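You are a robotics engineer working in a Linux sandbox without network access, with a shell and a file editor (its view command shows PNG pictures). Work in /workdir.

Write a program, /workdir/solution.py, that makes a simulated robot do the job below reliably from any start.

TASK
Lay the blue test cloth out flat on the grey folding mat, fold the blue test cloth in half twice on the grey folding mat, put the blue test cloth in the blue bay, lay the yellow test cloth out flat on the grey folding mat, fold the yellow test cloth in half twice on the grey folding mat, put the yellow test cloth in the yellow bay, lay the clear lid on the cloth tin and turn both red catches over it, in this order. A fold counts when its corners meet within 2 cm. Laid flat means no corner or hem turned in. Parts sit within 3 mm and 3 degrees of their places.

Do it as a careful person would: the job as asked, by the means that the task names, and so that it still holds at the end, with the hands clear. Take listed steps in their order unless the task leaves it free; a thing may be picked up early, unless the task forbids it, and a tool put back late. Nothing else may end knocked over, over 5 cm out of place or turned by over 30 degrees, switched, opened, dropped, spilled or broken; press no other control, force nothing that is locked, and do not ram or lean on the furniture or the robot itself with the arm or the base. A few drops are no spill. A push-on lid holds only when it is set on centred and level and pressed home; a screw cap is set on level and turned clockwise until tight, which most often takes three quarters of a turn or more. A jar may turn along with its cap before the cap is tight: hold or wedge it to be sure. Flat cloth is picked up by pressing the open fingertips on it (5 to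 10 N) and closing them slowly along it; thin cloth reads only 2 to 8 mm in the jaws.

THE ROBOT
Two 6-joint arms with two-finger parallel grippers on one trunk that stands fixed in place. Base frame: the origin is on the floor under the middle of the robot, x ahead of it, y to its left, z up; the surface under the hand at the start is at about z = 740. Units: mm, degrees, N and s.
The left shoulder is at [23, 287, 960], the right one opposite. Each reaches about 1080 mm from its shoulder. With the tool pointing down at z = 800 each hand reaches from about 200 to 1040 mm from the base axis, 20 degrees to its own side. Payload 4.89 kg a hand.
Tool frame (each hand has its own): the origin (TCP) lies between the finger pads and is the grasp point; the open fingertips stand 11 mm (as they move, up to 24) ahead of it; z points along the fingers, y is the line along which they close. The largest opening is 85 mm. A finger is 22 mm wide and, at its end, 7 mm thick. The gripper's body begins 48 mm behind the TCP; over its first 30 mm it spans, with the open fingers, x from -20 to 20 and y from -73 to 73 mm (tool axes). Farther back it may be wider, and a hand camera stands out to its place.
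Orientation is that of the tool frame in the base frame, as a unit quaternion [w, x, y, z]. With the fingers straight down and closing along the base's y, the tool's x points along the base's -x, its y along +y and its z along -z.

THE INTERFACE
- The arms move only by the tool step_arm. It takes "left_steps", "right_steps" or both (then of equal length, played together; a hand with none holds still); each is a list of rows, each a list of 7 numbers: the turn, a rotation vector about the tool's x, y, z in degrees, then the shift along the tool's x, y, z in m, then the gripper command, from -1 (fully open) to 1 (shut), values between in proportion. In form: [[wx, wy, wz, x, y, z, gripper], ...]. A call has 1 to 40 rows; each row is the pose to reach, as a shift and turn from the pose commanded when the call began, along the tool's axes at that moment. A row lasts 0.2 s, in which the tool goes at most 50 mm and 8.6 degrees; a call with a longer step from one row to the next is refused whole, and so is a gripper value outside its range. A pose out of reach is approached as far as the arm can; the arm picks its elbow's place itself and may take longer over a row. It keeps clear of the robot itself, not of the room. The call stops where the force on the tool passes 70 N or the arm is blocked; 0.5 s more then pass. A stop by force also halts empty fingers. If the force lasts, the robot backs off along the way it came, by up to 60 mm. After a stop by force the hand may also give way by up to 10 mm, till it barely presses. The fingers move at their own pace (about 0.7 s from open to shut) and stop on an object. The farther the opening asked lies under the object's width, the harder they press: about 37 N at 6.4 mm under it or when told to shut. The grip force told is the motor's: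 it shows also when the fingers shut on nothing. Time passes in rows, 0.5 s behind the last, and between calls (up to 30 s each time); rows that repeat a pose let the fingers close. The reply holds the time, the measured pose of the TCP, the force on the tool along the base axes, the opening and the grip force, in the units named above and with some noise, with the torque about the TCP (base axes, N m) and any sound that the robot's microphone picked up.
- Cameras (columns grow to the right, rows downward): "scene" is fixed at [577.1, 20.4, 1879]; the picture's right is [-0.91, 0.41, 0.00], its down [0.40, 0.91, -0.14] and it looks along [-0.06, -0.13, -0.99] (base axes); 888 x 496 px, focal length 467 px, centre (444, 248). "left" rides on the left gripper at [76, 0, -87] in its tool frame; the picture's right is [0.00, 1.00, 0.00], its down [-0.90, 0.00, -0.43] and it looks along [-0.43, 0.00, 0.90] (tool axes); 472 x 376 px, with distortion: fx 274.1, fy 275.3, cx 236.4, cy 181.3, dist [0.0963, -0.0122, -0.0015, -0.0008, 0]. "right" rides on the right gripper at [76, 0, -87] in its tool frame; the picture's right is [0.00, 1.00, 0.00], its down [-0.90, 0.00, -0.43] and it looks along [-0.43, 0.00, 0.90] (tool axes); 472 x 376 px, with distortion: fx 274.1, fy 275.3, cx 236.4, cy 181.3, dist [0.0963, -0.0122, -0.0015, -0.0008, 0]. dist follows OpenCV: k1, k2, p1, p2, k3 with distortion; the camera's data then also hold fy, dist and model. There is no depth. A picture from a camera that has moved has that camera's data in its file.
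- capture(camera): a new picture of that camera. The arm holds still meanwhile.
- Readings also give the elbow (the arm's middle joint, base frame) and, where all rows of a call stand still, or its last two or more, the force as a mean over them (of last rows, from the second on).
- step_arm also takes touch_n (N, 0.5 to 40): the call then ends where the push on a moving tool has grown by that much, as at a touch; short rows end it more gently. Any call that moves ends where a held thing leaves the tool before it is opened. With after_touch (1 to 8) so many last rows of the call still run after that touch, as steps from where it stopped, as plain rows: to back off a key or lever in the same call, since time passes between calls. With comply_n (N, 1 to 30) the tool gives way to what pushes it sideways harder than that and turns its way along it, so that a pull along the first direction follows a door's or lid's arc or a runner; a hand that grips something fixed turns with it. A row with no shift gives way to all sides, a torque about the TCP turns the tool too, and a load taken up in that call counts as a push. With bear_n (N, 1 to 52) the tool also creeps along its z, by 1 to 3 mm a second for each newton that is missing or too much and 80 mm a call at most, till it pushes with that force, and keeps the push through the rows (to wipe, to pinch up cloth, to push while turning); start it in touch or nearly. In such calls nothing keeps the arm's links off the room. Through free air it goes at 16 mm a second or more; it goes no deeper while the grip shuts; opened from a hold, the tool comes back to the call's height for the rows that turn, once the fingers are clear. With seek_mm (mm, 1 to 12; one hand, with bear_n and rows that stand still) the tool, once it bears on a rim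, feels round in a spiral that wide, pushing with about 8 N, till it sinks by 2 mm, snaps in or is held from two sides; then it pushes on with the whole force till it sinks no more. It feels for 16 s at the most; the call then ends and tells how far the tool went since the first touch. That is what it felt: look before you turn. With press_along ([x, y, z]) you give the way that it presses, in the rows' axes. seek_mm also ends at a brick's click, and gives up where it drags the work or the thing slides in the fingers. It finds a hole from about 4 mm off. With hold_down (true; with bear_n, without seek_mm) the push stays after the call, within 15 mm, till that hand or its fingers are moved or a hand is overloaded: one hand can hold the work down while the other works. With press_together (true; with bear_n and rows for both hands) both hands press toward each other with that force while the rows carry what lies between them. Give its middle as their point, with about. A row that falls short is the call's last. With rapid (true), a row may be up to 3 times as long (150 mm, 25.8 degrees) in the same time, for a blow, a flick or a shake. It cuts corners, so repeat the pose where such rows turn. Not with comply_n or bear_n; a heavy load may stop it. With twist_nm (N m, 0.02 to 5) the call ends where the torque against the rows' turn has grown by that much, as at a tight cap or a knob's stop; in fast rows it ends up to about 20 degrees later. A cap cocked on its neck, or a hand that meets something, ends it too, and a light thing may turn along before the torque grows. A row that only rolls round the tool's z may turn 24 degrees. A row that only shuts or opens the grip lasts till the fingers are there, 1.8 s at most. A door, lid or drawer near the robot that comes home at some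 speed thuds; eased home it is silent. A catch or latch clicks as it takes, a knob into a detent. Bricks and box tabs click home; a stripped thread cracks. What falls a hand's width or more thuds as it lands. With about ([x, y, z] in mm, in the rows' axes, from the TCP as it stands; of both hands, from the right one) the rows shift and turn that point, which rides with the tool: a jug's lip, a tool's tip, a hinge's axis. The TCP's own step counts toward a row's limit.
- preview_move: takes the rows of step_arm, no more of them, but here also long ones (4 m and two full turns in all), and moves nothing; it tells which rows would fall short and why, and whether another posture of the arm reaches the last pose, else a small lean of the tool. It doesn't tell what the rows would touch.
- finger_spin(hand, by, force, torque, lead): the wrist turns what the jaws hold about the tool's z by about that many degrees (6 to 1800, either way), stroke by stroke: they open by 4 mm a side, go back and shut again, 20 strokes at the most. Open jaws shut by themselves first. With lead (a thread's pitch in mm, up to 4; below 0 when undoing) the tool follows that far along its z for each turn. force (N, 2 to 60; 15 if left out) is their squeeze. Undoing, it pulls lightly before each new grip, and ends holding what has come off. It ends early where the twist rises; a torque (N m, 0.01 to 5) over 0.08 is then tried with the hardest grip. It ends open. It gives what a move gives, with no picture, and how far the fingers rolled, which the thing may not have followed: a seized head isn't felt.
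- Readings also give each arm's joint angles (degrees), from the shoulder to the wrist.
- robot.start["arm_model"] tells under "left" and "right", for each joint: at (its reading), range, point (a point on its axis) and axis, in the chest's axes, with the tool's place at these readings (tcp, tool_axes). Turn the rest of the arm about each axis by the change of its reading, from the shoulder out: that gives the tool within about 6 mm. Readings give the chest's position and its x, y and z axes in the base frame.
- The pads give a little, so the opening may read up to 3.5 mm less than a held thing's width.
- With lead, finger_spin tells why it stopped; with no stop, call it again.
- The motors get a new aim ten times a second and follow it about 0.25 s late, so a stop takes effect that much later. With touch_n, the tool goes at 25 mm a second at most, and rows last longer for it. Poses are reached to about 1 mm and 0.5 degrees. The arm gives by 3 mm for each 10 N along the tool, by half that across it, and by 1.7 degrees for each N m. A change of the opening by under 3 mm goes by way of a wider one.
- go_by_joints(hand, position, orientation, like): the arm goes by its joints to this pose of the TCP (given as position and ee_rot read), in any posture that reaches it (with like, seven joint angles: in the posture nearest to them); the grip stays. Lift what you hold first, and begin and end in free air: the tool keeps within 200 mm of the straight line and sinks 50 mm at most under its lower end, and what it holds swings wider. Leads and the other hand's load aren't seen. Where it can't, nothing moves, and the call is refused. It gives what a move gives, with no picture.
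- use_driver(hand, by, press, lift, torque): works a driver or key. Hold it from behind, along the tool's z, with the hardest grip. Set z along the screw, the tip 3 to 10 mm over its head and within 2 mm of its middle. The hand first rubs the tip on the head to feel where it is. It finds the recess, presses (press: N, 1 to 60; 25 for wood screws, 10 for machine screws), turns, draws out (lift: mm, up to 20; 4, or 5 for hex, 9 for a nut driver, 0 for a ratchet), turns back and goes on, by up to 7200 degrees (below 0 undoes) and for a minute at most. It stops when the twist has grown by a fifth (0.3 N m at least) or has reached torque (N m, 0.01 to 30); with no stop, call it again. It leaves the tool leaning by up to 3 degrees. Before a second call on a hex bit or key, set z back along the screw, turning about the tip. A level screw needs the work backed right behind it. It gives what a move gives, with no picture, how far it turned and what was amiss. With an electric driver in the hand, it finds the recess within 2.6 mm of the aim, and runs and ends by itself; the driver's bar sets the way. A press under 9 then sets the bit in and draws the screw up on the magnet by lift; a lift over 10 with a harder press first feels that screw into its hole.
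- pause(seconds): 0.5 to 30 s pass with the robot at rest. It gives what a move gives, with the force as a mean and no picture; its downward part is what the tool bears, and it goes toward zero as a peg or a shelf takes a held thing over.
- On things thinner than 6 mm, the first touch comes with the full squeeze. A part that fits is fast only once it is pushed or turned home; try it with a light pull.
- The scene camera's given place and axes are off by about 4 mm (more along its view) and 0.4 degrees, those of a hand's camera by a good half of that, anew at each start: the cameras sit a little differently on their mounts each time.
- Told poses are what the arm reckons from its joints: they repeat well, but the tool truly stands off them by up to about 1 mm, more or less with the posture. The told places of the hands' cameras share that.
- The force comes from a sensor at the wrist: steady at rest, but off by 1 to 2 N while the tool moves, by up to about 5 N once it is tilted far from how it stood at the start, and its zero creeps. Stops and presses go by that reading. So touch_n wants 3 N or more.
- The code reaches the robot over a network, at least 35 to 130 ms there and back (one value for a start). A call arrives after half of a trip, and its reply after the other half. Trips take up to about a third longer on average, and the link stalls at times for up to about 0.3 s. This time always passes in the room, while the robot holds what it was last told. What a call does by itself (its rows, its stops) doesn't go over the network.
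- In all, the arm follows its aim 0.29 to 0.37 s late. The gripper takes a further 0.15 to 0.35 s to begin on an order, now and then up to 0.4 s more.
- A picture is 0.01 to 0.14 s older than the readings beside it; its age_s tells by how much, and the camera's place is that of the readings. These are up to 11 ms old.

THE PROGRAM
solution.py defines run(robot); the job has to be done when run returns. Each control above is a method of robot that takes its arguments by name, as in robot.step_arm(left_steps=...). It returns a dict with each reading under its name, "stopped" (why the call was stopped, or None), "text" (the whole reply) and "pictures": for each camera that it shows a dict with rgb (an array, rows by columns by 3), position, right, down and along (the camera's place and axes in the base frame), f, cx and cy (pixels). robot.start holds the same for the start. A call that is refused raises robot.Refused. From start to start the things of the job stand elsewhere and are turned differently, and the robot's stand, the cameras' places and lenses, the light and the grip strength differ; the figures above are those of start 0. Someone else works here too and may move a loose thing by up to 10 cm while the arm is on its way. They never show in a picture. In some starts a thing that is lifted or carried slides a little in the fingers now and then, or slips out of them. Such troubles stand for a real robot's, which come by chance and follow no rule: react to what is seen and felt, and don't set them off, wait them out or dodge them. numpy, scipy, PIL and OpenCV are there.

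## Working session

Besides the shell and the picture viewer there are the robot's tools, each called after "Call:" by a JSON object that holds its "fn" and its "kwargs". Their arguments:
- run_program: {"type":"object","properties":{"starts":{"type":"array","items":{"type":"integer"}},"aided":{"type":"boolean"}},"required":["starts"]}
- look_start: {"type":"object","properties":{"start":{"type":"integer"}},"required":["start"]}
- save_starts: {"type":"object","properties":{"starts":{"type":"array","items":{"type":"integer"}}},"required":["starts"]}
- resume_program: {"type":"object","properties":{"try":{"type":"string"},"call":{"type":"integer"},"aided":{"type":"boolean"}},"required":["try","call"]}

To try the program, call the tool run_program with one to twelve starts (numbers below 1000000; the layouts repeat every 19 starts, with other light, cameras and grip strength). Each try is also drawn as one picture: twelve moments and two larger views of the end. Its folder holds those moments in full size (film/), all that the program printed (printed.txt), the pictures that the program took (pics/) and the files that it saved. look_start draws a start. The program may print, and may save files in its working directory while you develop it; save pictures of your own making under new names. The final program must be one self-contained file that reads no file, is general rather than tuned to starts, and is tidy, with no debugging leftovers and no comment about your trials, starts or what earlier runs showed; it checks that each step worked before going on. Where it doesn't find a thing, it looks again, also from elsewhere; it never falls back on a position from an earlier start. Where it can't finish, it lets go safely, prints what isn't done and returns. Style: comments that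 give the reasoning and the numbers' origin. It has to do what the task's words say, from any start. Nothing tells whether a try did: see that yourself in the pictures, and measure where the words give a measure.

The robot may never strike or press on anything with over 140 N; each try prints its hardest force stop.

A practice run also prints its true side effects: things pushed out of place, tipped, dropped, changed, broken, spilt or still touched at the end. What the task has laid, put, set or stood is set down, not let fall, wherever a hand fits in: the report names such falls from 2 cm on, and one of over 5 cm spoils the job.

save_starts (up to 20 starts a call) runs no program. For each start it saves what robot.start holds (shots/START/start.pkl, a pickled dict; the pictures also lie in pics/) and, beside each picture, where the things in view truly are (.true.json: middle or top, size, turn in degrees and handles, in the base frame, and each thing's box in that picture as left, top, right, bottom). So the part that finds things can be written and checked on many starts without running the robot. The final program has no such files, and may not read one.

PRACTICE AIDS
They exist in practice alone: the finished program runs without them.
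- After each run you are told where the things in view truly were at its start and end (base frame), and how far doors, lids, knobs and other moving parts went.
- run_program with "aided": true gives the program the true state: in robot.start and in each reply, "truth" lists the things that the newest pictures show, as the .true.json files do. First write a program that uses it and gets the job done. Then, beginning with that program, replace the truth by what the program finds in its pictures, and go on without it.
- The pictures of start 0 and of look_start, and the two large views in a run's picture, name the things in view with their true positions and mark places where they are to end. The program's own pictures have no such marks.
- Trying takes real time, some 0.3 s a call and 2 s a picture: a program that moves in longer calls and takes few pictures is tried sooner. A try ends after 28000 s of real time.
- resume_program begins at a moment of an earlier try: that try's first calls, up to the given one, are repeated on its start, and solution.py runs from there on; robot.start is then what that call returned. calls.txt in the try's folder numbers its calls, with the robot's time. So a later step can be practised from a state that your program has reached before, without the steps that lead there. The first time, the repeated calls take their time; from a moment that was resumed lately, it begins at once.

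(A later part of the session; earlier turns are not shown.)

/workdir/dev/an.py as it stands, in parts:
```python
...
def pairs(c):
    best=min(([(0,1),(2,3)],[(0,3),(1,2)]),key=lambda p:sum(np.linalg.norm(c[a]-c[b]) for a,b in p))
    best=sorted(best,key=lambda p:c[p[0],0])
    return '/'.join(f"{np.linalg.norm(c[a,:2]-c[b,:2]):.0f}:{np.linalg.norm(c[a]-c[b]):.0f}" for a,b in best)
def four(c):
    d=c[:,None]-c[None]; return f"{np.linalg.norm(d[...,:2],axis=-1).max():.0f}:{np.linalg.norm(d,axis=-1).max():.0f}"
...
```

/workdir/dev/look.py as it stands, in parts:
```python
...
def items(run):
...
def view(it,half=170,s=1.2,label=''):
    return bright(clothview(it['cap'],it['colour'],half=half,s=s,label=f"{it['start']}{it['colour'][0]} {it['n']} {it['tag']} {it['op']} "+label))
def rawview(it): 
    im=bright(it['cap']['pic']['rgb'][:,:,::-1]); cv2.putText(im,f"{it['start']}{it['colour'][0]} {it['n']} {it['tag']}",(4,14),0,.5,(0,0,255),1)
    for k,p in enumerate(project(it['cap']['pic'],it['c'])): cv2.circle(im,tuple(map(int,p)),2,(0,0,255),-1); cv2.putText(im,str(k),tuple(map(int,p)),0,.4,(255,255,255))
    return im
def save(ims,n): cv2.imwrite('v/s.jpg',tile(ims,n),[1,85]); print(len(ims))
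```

Call:
{"fn": "run_program", "kwargs": {"starts": [0,3,4,5,9,11,14,15,16,18,2,7], "aided": true}}

```text
start 0: the program ran to its end; ended at 170 s after 79 calls; force stops 0; side effects: none; picture: runs/050_start0/film.png
truly, at the start (base frame, mm): blue test cloth middle [859.0, 57.0, 754.0], its own corners [[763.0, 61.0, 741.0], [733.0, 14.0, 741.0], [908.0, -65.0, 764.0], [946.0, 132.0, 745.0]], 40% lying open; grey folding mat top [545.0, -82.0, 742.0], turned -90.0 degrees; blue bay top [500.0, -442.0, 744.0], turned -90.0 degrees; yellow test cloth middle [867.0, -191.0, 761.0], its own corners [[837.0, -119.0, 756.0], [829.0, -224.0, 741.0], [920.0, -296.0, 741.0], [948.0, -167.0, 741.0]], 27% lying open; yellow bay top [680.0, -442.0, 744.0], turned -90.0 degrees; clear tin lid middle [659.0, 292.0, 757.0], turned 89.0 degrees; front turn catch middle [398.0, -438.0, 800.0], turned to -0.0 degrees (shut 0.0, open 90.0); cloth tin middle [590.0, -442.0, 765.0], turned -90.0 degrees; back turn catch middle [782.0, -438.0, 800.0], turned to 0.0 degrees (shut 0.0, open 90.0)
truly, at the end (base frame, mm): blue test cloth middle [481.0, -440.0, 749.0], its own corners [[540.0, -364.0, 745.0], [542.0, -371.0, 747.0], [542.0, -389.0, 746.0], [547.0, -390.0, 755.0]], 26% lying open; grey folding mat top [545.0, -82.0, 742.0], turned -90.0 degrees; blue bay top [500.0, -442.0, 744.0], turned -90.0 degrees; yellow test cloth middle [868.0, -188.0, 758.0], its own corners [[826.0, -110.0, 741.0], [827.0, -222.0, 741.0], [920.0, -296.0, 741.0], [961.0, -168.0, 741.0]], 29% lying open; yellow bay top [680.0, -442.0, 744.0], turned -90.0 degrees; clear tin lid middle [659.0, 292.0, 757.0], turned 89.0 degrees; cloth tin middle [590.0,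 -442.0, 765.0], turned -90.0 degrees; front turn catch middle [398.0, -438.0, 800.0], turned to 0.0 degrees (shut 0.0, open 90.0); back turn catch middle [782.0, -438.0, 800.0], turned to 0.0 degrees (shut 0.0, open 90.0)
truly, parts that move: front turn catch turns from 0 (shut) to 90 (open) degrees: -0 at the start, -0 to -0 on the way, 0 at the end; back turn catch turns from 0 (shut) to 90 (open) degrees: 0 at the start, 0 to 0 on the way, 0 at the end

start 3: the program ran to its end; ended at 221 s after 104 calls; force stops 0; side effects: none; picture: runs/050_start3/film.png
truly, at the start (base frame, mm): blue test cloth middle [908.0, 16.0, 755.0], its own corners [[817.0, 43.0, 741.0], [861.0, -47.0, 741.0], [941.0, -73.0, 741.0], [1033.0, 86.0, 747.0]], 34% lying open; grey folding mat top [595.0, -132.0, 742.0], turned -90.0 degrees; blue bay top [550.0, -492.0, 744.0], turned -90.0 degrees; yellow test cloth middle [892.0, -235.0, 755.0], its own corners [[882.0, -181.0, 740.0], [814.0, -237.0, 752.0], [911.0, -353.0, 741.0], [977.0, -240.0, 741.0]], 28% lying open; yellow bay top [730.0, -492.0, 744.0], turned -90.0 degrees; clear tin lid middle [714.0, 235.0, 757.0], turned -88.0 degrees; front turn catch middle [448.0, -488.0, 800.0], turned to -0.0 degrees (shut 0.0, open 90.0); cloth tin middle [640.0, -492.0, 765.0], turned -90.0 degrees; back turn catch middle [832.0, -488.0, 800.0], turned to 0.0 degrees (shut 0.0, open 90.0)
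truly, at the end (base frame, mm): blue test cloth middle [680.0, -257.0, 750.0], its own corners [[739.0, -215.0, 743.0], [749.0, -196.0, 743.0], [746.0, -193.0, 743.0], [742.0, -205.0, 747.0]], 25% lying open; grey folding mat top [595.0, -132.0, 742.0], turned -90.0 degrees; blue bay top [550.0, -492.0, 744.0], turned -90.0 degrees; yellow test cloth middle [892.0, -235.0, 755.0], its own corners [[882.0, -181.0, 740.0], [814.0, -237.0, 752.0], [911.0, -353.0, 741.0], [977.0, -240.0, 741.0]], 28% lying open; yellow bay top [730.0, -492.0, 744.0], turned -90.0 degrees; clear tin lid middle [714.0, 235.0, 757.0], turned -88.0 degrees; cloth tin middle [640.0, -492.0, 765.0], turned -90.0 degrees; front turn catch middle [448.0, -488.0, 800.0], turned to 0.0 degrees (shut 0.0, open 90.0); back turn catch middle [832.0, -488.0, 800.0], turned to 0.0 degrees (shut 0.0, open 90.0)
truly, parts that move: front turn catch turns from 0 (shut) to 90 (open) degrees: -0 at the start, -0 to -0 on the way, 0 at the end; back turn catch turns from 0 (shut) to 90 (open) degrees: 0 at the start, 0 to 0 on the way, 0 at the end

start 4: the program ran to its end; ended at 219 s after 102 calls; force stops 0; side effects: none; picture: runs/050_start4/film.png
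truly, at the start (base frame, mm): blue test cloth middle [859.0, 57.0, 754.0], its own corners [[763.0, 61.0, 741.0], [733.0, 14.0, 741.0], [908.0, -65.0, 764.0], [946.0, 132.0, 745.0]], 40% lying open; grey folding mat top [545.0, -82.0, 742.0], turned -90.0 degrees; blue bay top [500.0, -442.0, 744.0], turned -90.0 degrees; yellow test cloth middle [808.0, -184.0, 759.0], its own corners [[796.0, -154.0, 741.0], [749.0, -231.0, 741.0], [862.0, -292.0, 741.0], [882.0, -133.0, 741.0]], 27% lying open; yellow bay top [680.0, -442.0, 744.0], turned -90.0 degrees; clear tin lid middle [628.0, 296.0, 757.0], turned 103.0 degrees; front turn catch middle [398.0, -438.0, 800.0], turned to -0.0 degrees (shut 0.0, open 90.0); cloth tin middle [590.0, -442.0, 765.0], turned -90.0 degrees; back turn catch middle [782.0, -438.0, 800.0], turned to 0.0 degrees (shut 0.0, open 90.0)
truly, at the end (base frame, mm): blue test cloth middle [503.0, -385.0, 764.0], its own corners [[461.0, -382.0, 783.0], [457.0, -460.0, 745.0], [505.0, -295.0, 743.0], [628.0, -310.0, 743.0]], 42% lying open; grey folding mat top [545.0, -82.0, 742.0], turned -90.0 degrees; blue bay top [500.0, -442.0, 744.0], turned -90.0 degrees; yellow test cloth middle [809.0, -184.0, 758.0], its own corners [[796.0, -154.0, 740.0], [750.0, -233.0, 743.0], [862.0, -292.0, 741.0], [882.0, -133.0, 741.0]], 28% lying open; yellow bay top [680.0, -442.0, 744.0], turned -90.0 degrees; clear tin lid middle [628.0, 296.0, 757.0], turned 103.0 degrees; cloth tin middle [590.0, -442.0, 765.0], turned -90.0 degrees; back turn catch middle [782.0, -438.0, 800.0], turned to 0.0 degrees (shut 0.0, open 90.0); front turn catch middle [398.0, -438.0, 800.0], turned to 0.0 degrees (shut 0.0, open 90.0)
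truly, parts that move: front turn catch turns from 0 (shut) to 90 (open) degrees: -0 at the start, -0 to -0 on the way, 0 at the end; back turn catch turns from 0 (shut) to 90 (open) degrees: 0 at the start, 0 to 0 on the way, 0 at the end

start 5: the program ran to its end; ended at 190 s after 88 calls; force stops 0; side effects: none; picture: runs/050_start5/film.png
truly, at the start (base frame, mm): blue test cloth middle [875.0, 34.0, 754.0], its own corners [[784.0, 32.0, 741.0], [775.0, -30.0, 741.0], [936.0, -93.0, 746.0], [994.0, 109.0, 748.0]], 40% lying open; grey folding mat top [545.0, -82.0, 742.0], turned -90.0 degrees; blue bay top [500.0, -442.0, 744.0], turned -90.0 degrees; yellow test cloth middle [836.0, -211.0, 755.0], its own corners [[810.0, -181.0, 741.0], [755.0, -236.0, 756.0], [874.0, -329.0, 741.0], [922.0, -182.0, 741.0]], 32% lying open; yellow bay top [680.0, -442.0, 744.0], turned -90.0 degrees; clear tin lid middle [616.0, 320.0, 757.0], turned -86.0 degrees; back turn catch middle [782.0, -438.0, 800.0], turned to 0.0 degrees (shut 0.0, open 90.0); cloth tin middle [590.0, -442.0, 765.0], turned -90.0 degrees; front turn catch middle [398.0, -438.0, 800.0], turned to -0.0 degrees (shut 0.0, open 90.0)
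truly, at the end (base frame, mm): blue test cloth middle [482.0, -428.0, 748.0], its own corners [[537.0, -356.0, 746.0], [541.0, -363.0, 746.0], [534.0, -359.0, 751.0], [533.0, -354.0, 746.0]], 25% lying open; grey folding mat top [545.0, -82.0, 742.0], turned -90.0 degrees; blue bay top [500.0, -442.0, 744.0], turned -90.0 degrees; yellow test cloth middle [836.0, -211.0, 755.0], its own corners [[810.0, -181.0, 741.0], [755.0, -236.0, 756.0], [874.0, -329.0, 741.0], [922.0, -182.0, 741.0]], 32% lying open; yellow bay top [680.0, -442.0, 744.0], turned -90.0 degrees; clear tin lid middle [616.0, 320.0, 757.0], turned -86.0 degrees; cloth tin middle [590.0, -442.0, 765.0], turned -90.0 degrees; back turn catch middle [782.0, -438.0, 800.0], turned to 0.0 degrees (shut 0.0, open 90.0); front turn catch middle [398.0, -438.0, 800.0], turned to 0.0 degrees (shut 0.0, open 90.0)
truly, parts that move: back turn catch turns from 0 (shut) to 90 (open) degrees: 0 at the start, 0 to 0 on the way, 0 at the end; front turn catch turns from 0 (shut) to 90 (open) degrees: -0 at the start, -0 to -0 on the way, 0 at the end

start 9: the program ran to its end; ended at 208 s after 97 calls; force stops 0; side effects: none; picture: runs/050_start9/film.png
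truly, at the start (base frame, mm): blue test cloth middle [772.0, -14.0, 756.0], its own corners [[679.0, 9.0, 741.0], [704.0, -57.0, 741.0], [792.0, -111.0, 741.0], [906.0, 26.0, 747.0]], 38% lying open; grey folding mat top [445.0, -132.0, 742.0], turned -90.0 degrees; blue bay top [400.0, -492.0, 744.0], turned -90.0 degrees; yellow test cloth middle [795.0, -276.0, 756.0], its own corners [[775.0, -221.0, 741.0], [724.0, -292.0, 762.0], [822.0, -392.0, 743.0], [876.0, -258.0, 741.0]], 30% lying open; yellow bay top [580.0, -492.0, 744.0], turned -90.0 degrees; clear tin lid middle [555.0, 242.0, 757.0], turned -89.0 degrees; back turn catch middle [682.0, -488.0, 800.0], turned to 0.0 degrees (shut 0.0, open 90.0); cloth tin middle [490.0, -492.0, 765.0], turned -90.0 degrees; front turn catch middle [298.0, -488.0, 800.0], turned to -0.0 degrees (shut 0.0, open 90.0)
truly, at the end (base frame, mm): blue test cloth middle [393.0, -474.0, 751.0], its own corners [[449.0, -406.0, 745.0], [448.0, -407.0, 747.0], [454.0, -412.0, 746.0], [455.0, -408.0, 745.0]], 25% lying open; grey folding mat top [445.0, -132.0, 742.0], turned -90.0 degrees; blue bay top [400.0, -492.0, 744.0], turned -90.0 degrees; yellow test cloth middle [795.0, -276.0, 756.0], its own corners [[775.0, -221.0, 741.0], [724.0, -292.0, 762.0], [822.0, -392.0, 743.0], [876.0, -258.0, 741.0]], 30% lying open; yellow bay top [580.0, -492.0, 744.0], turned -90.0 degrees; clear tin lid middle [555.0, 242.0, 757.0], turned -89.0 degrees; cloth tin middle [490.0, -492.0, 765.0], turned -90.0 degrees; back turn catch middle [682.0, -488.0, 800.0], turned to 0.0 degrees (shut 0.0, open 90.0); front turn catch middle [298.0, -488.0, 800.0], turned to 0.0 degrees (shut 0.0, open 90.0)
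truly, parts that move: back turn catch turns from 0 (shut) to 90 (open) degrees: 0 at the start, 0 to 0 on the way, 0 at the end; front turn catch turns from 0 (shut) to 90 (open) degrees: -0 at the start, -0 to -0 on the way, 0 at the end

start 11: the program ran to its end; ended at 216 s after 96 calls; force stops 0; side effects: none; picture: runs/050_start11/film.png
truly, at the start (base frame, mm): blue test cloth middle [909.0, 57.0, 754.0], its own corners [[813.0, 61.0, 741.0], [783.0, 14.0, 741.0], [958.0, -65.0, 764.0], [996.0, 132.0, 745.0]], 40% lying open; grey folding mat top [595.0, -82.0, 742.0], turned -90.0 degrees; blue bay top [550.0, -442.0, 744.0], turned -90.0 degrees; yellow test cloth middle [959.0, -198.0, 755.0], its own corners [[952.0, -151.0, 741.0], [881.0, -191.0, 759.0], [962.0, -324.0, 741.0], [1038.0, -199.0, 741.0]], 27% lying open; yellow bay top [730.0, -442.0, 744.0], turned -90.0 degrees; clear tin lid middle [708.0, 286.0, 757.0], turned 98.0 degrees; cloth tin middle [640.0, -442.0, 765.0], turned -90.0 degrees; front turn catch middle [448.0, -438.0, 800.0], turned to -0.0 degrees (shut 0.0, open 90.0); back turn catch middle [832.0, -438.0, 800.0], turned to 0.0 degrees (shut 0.0, open 90.0)
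truly, at the end (base frame, mm): blue test cloth middle [535.0, -425.0, 747.0], its own corners [[597.0, -360.0, 752.0], [593.0, -363.0, 753.0], [579.0, -354.0, 761.0], [588.0, -354.0, 765.0]], 27% lying open; grey folding mat top [595.0, -82.0, 742.0], turned -90.0 degrees; blue bay top [550.0, -442.0, 744.0], turned -90.0 degrees; yellow test cloth middle [959.0, -198.0, 755.0], its own corners [[952.0, -151.0, 741.0], [881.0, -191.0, 759.0], [962.0, -324.0, 741.0], [1038.0, -199.0, 741.0]], 27% lying open; yellow bay top [730.0, -442.0, 744.0], turned -90.0 degrees; clear tin lid middle [708.0, 286.0, 757.0], turned 98.0 degrees; cloth tin middle [640.0, -442.0, 765.0], turned -90.0 degrees; front turn catch middle [448.0, -438.0, 800.0], turned to 0.0 degrees (shut 0.0, open 90.0); back turn catch middle [832.0, -438.0, 800.0], turned to 0.0 degrees (shut 0.0, open 90.0)
truly, parts that move: front turn catch turns from 0 (shut) to 90 (open) degrees: -0 at the start, -0 to -0 on the way, 0 at the end; back turn catch turns from 0 (shut) to 90 (open) degrees: 0 at the start, 0 to 0 on the way, 0 at the end

start 14: the program ran to its end; ended at 174 s after 79 calls; force stops 0; side effects: none; picture: runs/050_start14/film.png
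truly, at the start (base frame, mm): blue test cloth middle [809.0, 57.0, 754.0], its own corners [[713.0, 61.0, 741.0], [683.0, 14.0, 741.0], [858.0, -65.0, 764.0], [896.0, 132.0, 745.0]], 40% lying open; grey folding mat top [495.0, -82.0, 742.0], turned -90.0 degrees; blue bay top [450.0, -442.0, 744.0], turned -90.0 degrees; yellow test cloth middle [839.0, -202.0, 754.0], its own corners [[796.0, -133.0, 753.0], [770.0, -228.0, 748.0], [889.0, -316.0, 742.0], [905.0, -159.0, 741.0]], 32% lying open; yellow bay top [630.0, -442.0, 744.0], turned -90.0 degrees; clear tin lid middle [683.0, 293.0, 757.0], turned 90.0 degrees; back turn catch middle [732.0, -438.0, 800.0], turned to 0.0 degrees (shut 0.0, open 90.0); cloth tin middle [540.0, -442.0, 765.0], turned -90.0 degrees; front turn catch middle [348.0, -438.0, 800.0], turned to -0.0 degrees (shut 0.0, open 90.0)
truly, at the end (base frame, mm): blue test cloth middle [442.0, -429.0, 750.0], its own corners [[492.0, -362.0, 745.0], [505.0, -361.0, 745.0], [505.0, -361.0, 746.0], [490.0, -366.0, 756.0]], 26% lying open; grey folding mat top [495.0, -82.0, 742.0], turned -90.0 degrees; blue bay top [450.0, -442.0, 744.0], turned -90.0 degrees; yellow test cloth middle [839.0, -202.0, 754.0], its own corners [[796.0, -133.0, 753.0], [770.0, -228.0, 748.0], [889.0, -316.0, 742.0], [905.0, -159.0, 741.0]], 32% lying open; yellow bay top [630.0, -442.0, 744.0], turned -90.0 degrees; clear tin lid middle [683.0, 293.0, 757.0], turned 90.0 degrees; cloth tin middle [540.0, -442.0, 765.0], turned -90.0 degrees; front turn catch middle [348.0, -438.0, 800.0], turned to 0.0 degrees (shut 0.0, open 90.0); back turn catch middle [732.0, -438.0, 800.0], turned to 0.0 degrees (shut 0.0, open 90.0)
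truly, parts that move: back turn catch turns from 0 (shut) to 90 (open) degrees: 0 at the start, 0 to 0 on the way, 0 at the end; front turn catch turns from 0 (shut) to 90 (open) degrees: -0 at the start, -0 to -0 on the way, 0 at the end

start 15: the program ran to its end; ended at 195 s after 90 calls; force stops 0; side effects: none; picture: runs/050_start15/film.png
truly, at the start (base frame, mm): blue test cloth middle [859.0, 57.0, 754.0], its own corners [[763.0, 61.0, 741.0], [733.0, 14.0, 741.0], [908.0, -65.0, 764.0], [946.0, 132.0, 745.0]], 40% lying open; grey folding mat top [545.0, -82.0, 742.0], turned -90.0 degrees; blue bay top [500.0, -442.0, 744.0], turned -90.0 degrees; yellow test cloth middle [898.0, -245.0, 754.0], its own corners [[877.0, -188.0, 740.0], [816.0, -260.0, 754.0], [954.0, -347.0, 741.0], [977.0, -232.0, 741.0]], 28% lying open; yellow bay top [680.0, -442.0, 744.0], turned -90.0 degrees; clear tin lid middle [650.0, 274.0, 757.0], turned -84.0 degrees; front turn catch middle [398.0, -438.0, 800.0], turned to -0.0 degrees (shut 0.0, open 90.0); cloth tin middle [590.0, -442.0, 765.0], turned -90.0 degrees; back turn catch middle [782.0, -438.0, 800.0], turned to 0.0 degrees (shut 0.0, open 90.0)
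truly, at the end (base frame, mm): blue test cloth middle [487.0, -432.0, 755.0], its own corners [[510.0, -354.0, 749.0], [563.0, -377.0, 745.0], [564.0, -379.0, 745.0], [557.0, -396.0, 751.0]], 27% lying open; grey folding mat top [545.0, -82.0, 742.0], turned -90.0 degrees; blue bay top [500.0, -442.0, 744.0], turned -90.0 degrees; yellow test cloth middle [898.0, -245.0, 754.0], its own corners [[877.0, -188.0, 740.0], [816.0, -260.0, 754.0], [954.0, -347.0, 741.0], [977.0, -232.0, 741.0]], 28% lying open; yellow bay top [680.0, -442.0, 744.0], turned -90.0 degrees; clear tin lid middle [650.0, 274.0, 757.0], turned -84.0 degrees; cloth tin middle [590.0, -442.0, 765.0], turned -90.0 degrees; front turn catch middle [398.0, -438.0, 800.0], turned to 0.0 degrees (shut 0.0, open 90.0); back turn catch middle [782.0, -438.0, 800.0], turned to 0.0 degrees (shut 0.0, open 90.0)
truly, parts that move: front turn catch turns from 0 (shut) to 90 (open) degrees: -0 at the start, -0 to -0 on the way, 0 at the end; back turn catch turns from 0 (shut) to 90 (open) degrees: 0 at the start, 0 to 0 on the way, 0 at the end

start 16: the program ran to its end; ended at 246 s after 108 calls; force stops 0; side effects: none; picture: runs/050_start16/film.png
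truly, at the start (base frame, mm): blue test cloth middle [759.0, 31.0, 755.0], its own corners [[669.0, 41.0, 741.0], [680.0, -29.0, 741.0], [808.0, -88.0, 745.0], [884.0, 72.0, 747.0]], 35% lying open; grey folding mat top [445.0, -82.0, 742.0], turned -90.0 degrees; blue bay top [400.0, -442.0, 744.0], turned -90.0 degrees; yellow test cloth middle [781.0, -218.0, 757.0], its own corners [[761.0, -162.0, 741.0], [714.0, -238.0, 765.0], [810.0, -343.0, 741.0], [861.0, -201.0, 741.0]], 28% lying open; yellow bay top [580.0, -442.0, 744.0], turned -90.0 degrees; clear tin lid middle [545.0, 304.0, 757.0], turned -93.0 degrees; front turn catch middle [298.0, -438.0, 800.0], turned to -0.0 degrees (shut 0.0, open 90.0); cloth tin middle [490.0, -442.0, 765.0], turned -90.0 degrees; back turn catch middle [682.0, -438.0, 800.0], turned to 0.0 degrees (shut 0.0, open 90.0)
truly, at the end (base frame, mm): blue test cloth middle [388.0, -437.0, 748.0], its own corners [[451.0, -371.0, 745.0], [450.0, -383.0, 748.0], [457.0, -377.0, 759.0], [435.0, -363.0, 745.0]], 27% lying open; grey folding mat top [445.0, -82.0, 742.0], turned -90.0 degrees; blue bay top [400.0, -442.0, 744.0], turned -90.0 degrees; yellow test cloth middle [781.0, -218.0, 757.0], its own corners [[761.0, -162.0, 741.0], [714.0, -238.0, 765.0], [810.0, -343.0, 741.0], [861.0, -201.0, 741.0]], 28% lying open; yellow bay top [580.0, -442.0, 744.0], turned -90.0 degrees; clear tin lid middle [545.0, 304.0, 757.0], turned -93.0 degrees; cloth tin middle [490.0, -442.0, 765.0], turned -90.0 degrees; front turn catch middle [298.0, -438.0, 800.0], turned to 0.0 degrees (shut 0.0, open 90.0); back turn catch middle [682.0, -438.0, 800.0], turned to 0.0 degrees (shut 0.0, open 90.0)
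truly, parts that move: front turn catch turns from 0 (shut) to 90 (open) degrees: -0 at the start, -0 to -0 on the way, 0 at the end; back turn catch turns from 0 (shut) to 90 (open) degrees: 0 at the start, 0 to 0 on the way, 0 at the end

start 18: the program ran to its end; ended at 231 s after 111 calls; force stops 0; side effects: none; picture: runs/050_start18/film.png
truly, at the start (base frame, mm): blue test cloth middle [913.0, 60.0, 757.0], its own corners [[839.0, 50.0, 741.0], [846.0, -21.0, 741.0], [952.0, -51.0, 741.0], [1021.0, 142.0, 749.0]], 34% lying open; grey folding mat top [545.0, -82.0, 742.0], turned -90.0 degrees; blue bay top [500.0, -442.0, 744.0], turned -90.0 degrees; yellow test cloth middle [882.0, -204.0, 759.0], its own corners [[863.0, -153.0, 741.0], [835.0, -242.0, 747.0], [938.0, -316.0, 741.0], [945.0, -177.0, 741.0]], 27% lying open; yellow bay top [680.0, -442.0, 744.0], turned -90.0 degrees; clear tin lid middle [670.0, 304.0, 757.0], turned -94.0 degrees; front turn catch middle [398.0, -438.0, 800.0], turned to -0.0 degrees (shut 0.0, open 90.0); cloth tin middle [590.0, -442.0, 765.0], turned -90.0 degrees; back turn catch middle [782.0, -438.0, 800.0], turned to 0.0 degrees (shut 0.0, open 90.0)
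truly, at the end (base frame, mm): blue test cloth middle [485.0, -445.0, 755.0], its own corners [[537.0, -373.0, 745.0], [552.0, -396.0, 745.0], [561.0, -395.0, 745.0], [551.0, -408.0, 759.0]], 25% lying open; grey folding mat top [545.0, -82.0, 742.0], turned -90.0 degrees; blue bay top [500.0, -442.0, 744.0], turned -90.0 degrees; yellow test cloth middle [882.0, -204.0, 759.0], its own corners [[863.0, -153.0, 741.0], [835.0, -242.0, 747.0], [938.0, -316.0, 741.0], [945.0, -177.0, 741.0]], 27% lying open; yellow bay top [680.0, -442.0, 744.0], turned -90.0 degrees; clear tin lid middle [670.0, 304.0, 757.0], turned -94.0 degrees; cloth tin middle [590.0, -442.0, 765.0], turned -90.0 degrees; back turn catch middle [782.0, -438.0, 800.0], turned to 0.0 degrees (shut 0.0, open 90.0); front turn catch middle [398.0, -438.0, 800.0], turned to 0.0 degrees (shut 0.0, open 90.0)
truly, parts that move: front turn catch turns from 0 (shut) to 90 (open) degrees: -0 at the start, -0 to -0 on the way, 0 at the end; back turn catch turns from 0 (shut) to 90 (open) degrees: 0 at the start, 0 to 0 on the way, 0 at the end

start 2: the program ran to its end; ended at 277 s after 117 calls; force stops 0; side effects: none; picture: runs/050_start2/film.png
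truly, at the start (base frame, mm): blue test cloth middle [853.0, -5.0, 757.0], its own corners [[763.0, 23.0, 741.0], [775.0, -55.0, 741.0], [885.0, -102.0, 741.0], [982.0, 28.0, 745.0]], 34% lying open; grey folding mat top [495.0, -132.0, 742.0], turned -90.0 degrees; blue bay top [450.0, -492.0, 744.0], turned -90.0 degrees; yellow test cloth middle [783.0, -250.0, 758.0], its own corners [[771.0, -199.0, 740.0], [716.0, -281.0, 741.0], [828.0, -365.0, 741.0], [863.0, -224.0, 741.0]], 28% lying open; yellow bay top [630.0, -492.0, 744.0], turned -90.0 degrees; clear tin lid middle [539.0, 127.0, 759.0], turned 171.0 degrees; back turn catch middle [732.0, -488.0, 800.0], turned to 0.0 degrees (shut 0.0, open 90.0); cloth tin middle [540.0, -492.0, 765.0], turned -90.0 degrees; front turn catch middle [348.0, -488.0, 800.0], turned to -0.0 degrees (shut 0.0, open 90.0)
truly, at the end (base frame, mm): blue test cloth middle [439.0, -482.0, 747.0], its own corners [[502.0, -416.0, 751.0], [493.0, -407.0, 747.0], [488.0, -404.0, 745.0], [501.0, -429.0, 748.0]], 27% lying open; grey folding mat top [495.0, -132.0, 742.0], turned -90.0 degrees; blue bay top [450.0, -492.0, 744.0], turned -90.0 degrees; yellow test cloth middle [783.0, -250.0, 758.0], its own corners [[771.0, -199.0, 740.0], [716.0, -281.0, 741.0], [828.0, -365.0, 741.0], [863.0, -224.0, 741.0]], 28% lying open; yellow bay top [630.0, -492.0, 744.0], turned -90.0 degrees; clear tin lid middle [501.0, 232.0, 757.0], turned 90.0 degrees; cloth tin middle [540.0, -492.0, 765.0], turned -90.0 degrees; back turn catch middle [732.0, -488.0, 800.0], turned to 0.0 degrees (shut 0.0, open 90.0); front turn catch middle [348.0, -488.0, 800.0], turned to 0.0 degrees (shut 0.0, open 90.0)
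truly, parts that move: back turn catch turns from 0 (shut) to 90 (open) degrees: 0 at the start, 0 to 0 on the way, 0 at the end; front turn catch turns from 0 (shut) to 90 (open) degrees: -0 at the start, -0 to -0 on the way, 0 at the end

start 7: the program ran to its end; ended at 248 s after 106 calls; force stops 0; side effects: none; picture: runs/050_start7/film.png
truly, at the start (base frame, mm): blue test cloth middle [849.0, 50.0, 756.0], its own corners [[763.0, 72.0, 741.0], [780.0, 2.0, 741.0], [875.0, -48.0, 741.0], [972.0, 54.0, 747.0]], 31% lying open; grey folding mat top [495.0, -82.0, 742.0], turned -90.0 degrees; blue bay top [450.0, -442.0, 744.0], turned -90.0 degrees; yellow test cloth middle [864.0, -249.0, 758.0], its own corners [[855.0, -185.0, 740.0], [789.0, -264.0, 754.0], [903.0, -365.0, 741.0], [942.0, -220.0, 741.0]], 30% lying open; yellow bay top [630.0, -442.0, 744.0], turned -90.0 degrees; clear tin lid middle [509.0, 184.0, 759.0], turned -165.0 degrees; back turn catch middle [732.0, -438.0, 800.0], turned to 0.0 degrees (shut 0.0, open 90.0); cloth tin middle [540.0, -442.0, 765.0], turned -90.0 degrees; front turn catch middle [348.0, -438.0, 800.0], turned to -0.0 degrees (shut 0.0, open 90.0)
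truly, at the end (base frame, mm): blue test cloth middle [448.0, -444.0, 755.0], its own corners [[485.0, -381.0, 759.0], [524.0, -403.0, 745.0], [531.0, -434.0, 787.0], [499.0, -395.0, 779.0]], 26% lying open; grey folding mat top [495.0, -82.0, 742.0], turned -90.0 degrees; blue bay top [450.0, -442.0, 744.0], turned -90.0 degrees; yellow test cloth middle [864.0, -249.0, 758.0], its own corners [[855.0, -185.0, 740.0], [789.0, -264.0, 754.0], [903.0, -365.0, 741.0], [942.0, -220.0, 741.0]], 30% lying open; yellow bay top [630.0, -442.0, 744.0], turned -90.0 degrees; clear tin lid middle [503.0, 283.0, 757.0], turned -90.0 degrees; cloth tin middle [540.0, -442.0, 765.0], turned -90.0 degrees; front turn catch middle [348.0, -438.0, 800.0], turned to 0.0 degrees (shut 0.0, open 90.0); back turn catch middle [732.0, -438.0, 800.0], turned to 0.0 degrees (shut 0.0, open 90.0)
truly, parts that move: back turn catch turns from 0 (shut) to 90 (open) degrees: 0 at the start, 0 to 0 on the way, 0 at the end; front turn catch turns from 0 (shut) to 90 (open) degrees: -0 at the start, -0 to -0 on the way, 0 at the end
```

```bash
cd /workdir/dev; python3 an.py 050 drag2 lean2 tilt2 out4 tilt4 high4; grep -h GRIP ../runs/050_*/log.txt | head -0; for d in ../runs/050_*; do echo $d $(grep GRIP $d/log.txt | tail -2) $(grep BAY $d/log.txt); done
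```

```text
0b 61 B>97 ~99 
     z[5, 2, 10, 12] F1 7:8/23:37 fold2 8:12 #bay 27:29 drag2=15 lean2=24 tilt2=25 out4=2 tilt4=18 high4=80
2b 38 B>!37 B>49 B>57 B>95 ~98 
     z[1, 11, 1, 1] F1 12:12/6:6 fold2 15:16 bay 28:28 drag2=19 lean2=30 tilt2=25 out4=7 tilt4=18 high4=120
3b 36 B>70 B>90 ~88 q27t-12>97 ~100 
     z[14, 1, 4, 1] F1 4:10/6:6 fold2 29:29 !bay 23:23 drag2=15 lean2=30 tilt2=25 out4=7 tilt4=5 high4=80
4b 61 B>(slip)38 h27t-12>49 B>60 h27t0>65 (reach)(reach)
     z[6, 1, 1, 1] F1 234:234/94:94 (reach)
     z[6, 1, 1, 1] F1 234:234/94:94 (slip)!fold2 215:215 bay 227:227 drag2=19 lean2=30 tilt2=35 out4=2 tilt4=5 high4=80
5b 50 B>56 B>99 
     z[5, 10, 1, 10] F1 4:7/24:24 fold2 21:22 bay 12:12 drag2=15 lean2=30 tilt2=25 out4=7 tilt4=5 high4=80
7b 47 B>89 ~94 q27t0>96 ~100 
     z[1, 1, 1, 20] F1 9:10/5:16 !fold2 75:76 bay 70:76 drag2=15 lean2=30 tilt2=25 out4=7 tilt4=5 high4=120
9b 34 B>(slip)!35 B>51 h27t-12>97 ~98 
     z[1, 1, 1, 1] F1 7:7/4:5 fold2 13:13 bay 8:8 drag2=15 lean2=30 tilt2=25 out4=2 tilt4=18 high4=120
11b 56 B>92 ~98 q27t-12>94 ~100 
     z[3, 1, 4, 20] F1 3:10/16:17 #fold2 17:18 bay 19:21 drag2=19 lean2=30 tilt2=25 out4=7 tilt4=18 high4=80
14b 55 B>96 ~100 
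     z[1, 1, 11, 11] F1 3:3/25:31 fold2 31:31 bay 16:19 drag2=15 lean2=30 tilt2=25 out4=7 tilt4=5 high4=120
15b 45 B>90 ~98 q27t0>100 
     z[1, 1, 1, 7] F1 3:3/8:10 (slip)!fold2 67:68 bay 63:63 drag2=19 lean2=24 tilt2=35 out4=7 tilt4=5 high4=120
16b 48 B>66 B>92 ~95 q27t0>97 ~99 
     z[1, 9, 1, 8] F1 2:4/14:17 fold2 20:23 bay 26:30 drag2=19 lean2=30 tilt2=25 out4=2 tilt4=18 high4=120
18b 51 h27t0>66 B>!64 B>95 ~99 q27t-12>96 ~99 
     z[2, 1, 2, 12] F1 4:4/12:17 fold2 30:30 bay 38:40 drag2=19 lean2=24 tilt2=25 out4=2 tilt4=5 high4=120
../runs/050_start0 GRIP 2.9 1.6 GRIP 7.2 BAY [499.2, -441.6] [0.4, 0.2]
../runs/050_start11 GRIP 3.0 7.8 GRIP 3.3 BAY [548.1, -441.3] [-0.1, -0.1]
../runs/050_start14 GRIP 2.3 2.1 GRIP 2.1 BAY [449.0, -443.3] [0.1, -0.1]
../runs/050_start15 GRIP 0.0 1.9 GRIP 1.6 BAY [498.4, -441.4] [-0.1, -0.4]
../runs/050_start16 GRIP 2.4 3.8 GRIP 2.8 BAY [398.7, -441.1] [0.4, -0.1]
../runs/050_start18 GRIP 2.5 1.6 GRIP 2.5 BAY [500.8, -442.4] [0.3, 0.2]
../runs/050_start2 GRIP 2.5 1.9 GRIP 3.1 BAY [450.3, -493.8] [-0.3, 0.4]
../runs/050_start3 GRIP 2.0 1.6 GRIP 0.0 BAY [548.9, -491.9] [-0.1, 0.0]
../runs/050_start4 GRIP 0.0 2.0 GRIP 2.4 BAY [503.5, -443.5] [0.0, -0.1]
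../runs/050_start5 GRIP 2.3 1.6 GRIP 3.2 BAY [500.1, -443.5] [0.3, 0.5]
../runs/050_start7 GRIP 0.0 1.5 GRIP 1.5 BAY [449.7, -441.3] [0.1, 0.3]
../runs/050_start9 GRIP 5.0 2.2 GRIP 2.2 BAY [401.1, -492.3] [0.0, -0.0]
```

```bash
cd /workdir/dev; cat > t20.py <<'EOF'
# usage: t20.py RUN tag [raw|half] [cols]
from look import *
from an import four, pairs
import sys
tags=sys.argv[2].split(','); mode=sys.argv[3] if len(sys.argv)>3 else 'raw'
ims=[]
for it in items(sys.argv[1]):
    if it['tag'] in tags:
        if mode=='raw': ims.append(cv2.resize(rawview(it),None,fx=.75,fy=.75,interpolation=cv2.INTER_AREA))
        else: ims.append(view(it,int(mode),int(mode)/170,pairs(it['c']) if it['tag']=='fold1' else four(it['c'])))
save(ims,int(sys.argv[4]) if len(sys.argv)>4 else 4)
EOF
python3 t20.py 050 fold1 170; cp v/s.jpg v/a.jpg; python3 t20.py 050 fold2 110; cp v/s.jpg v/b.jpg; python3 t20.py 050 bay; cp v/s.jpg v/c.jpg
```

```text
13
12
12
```

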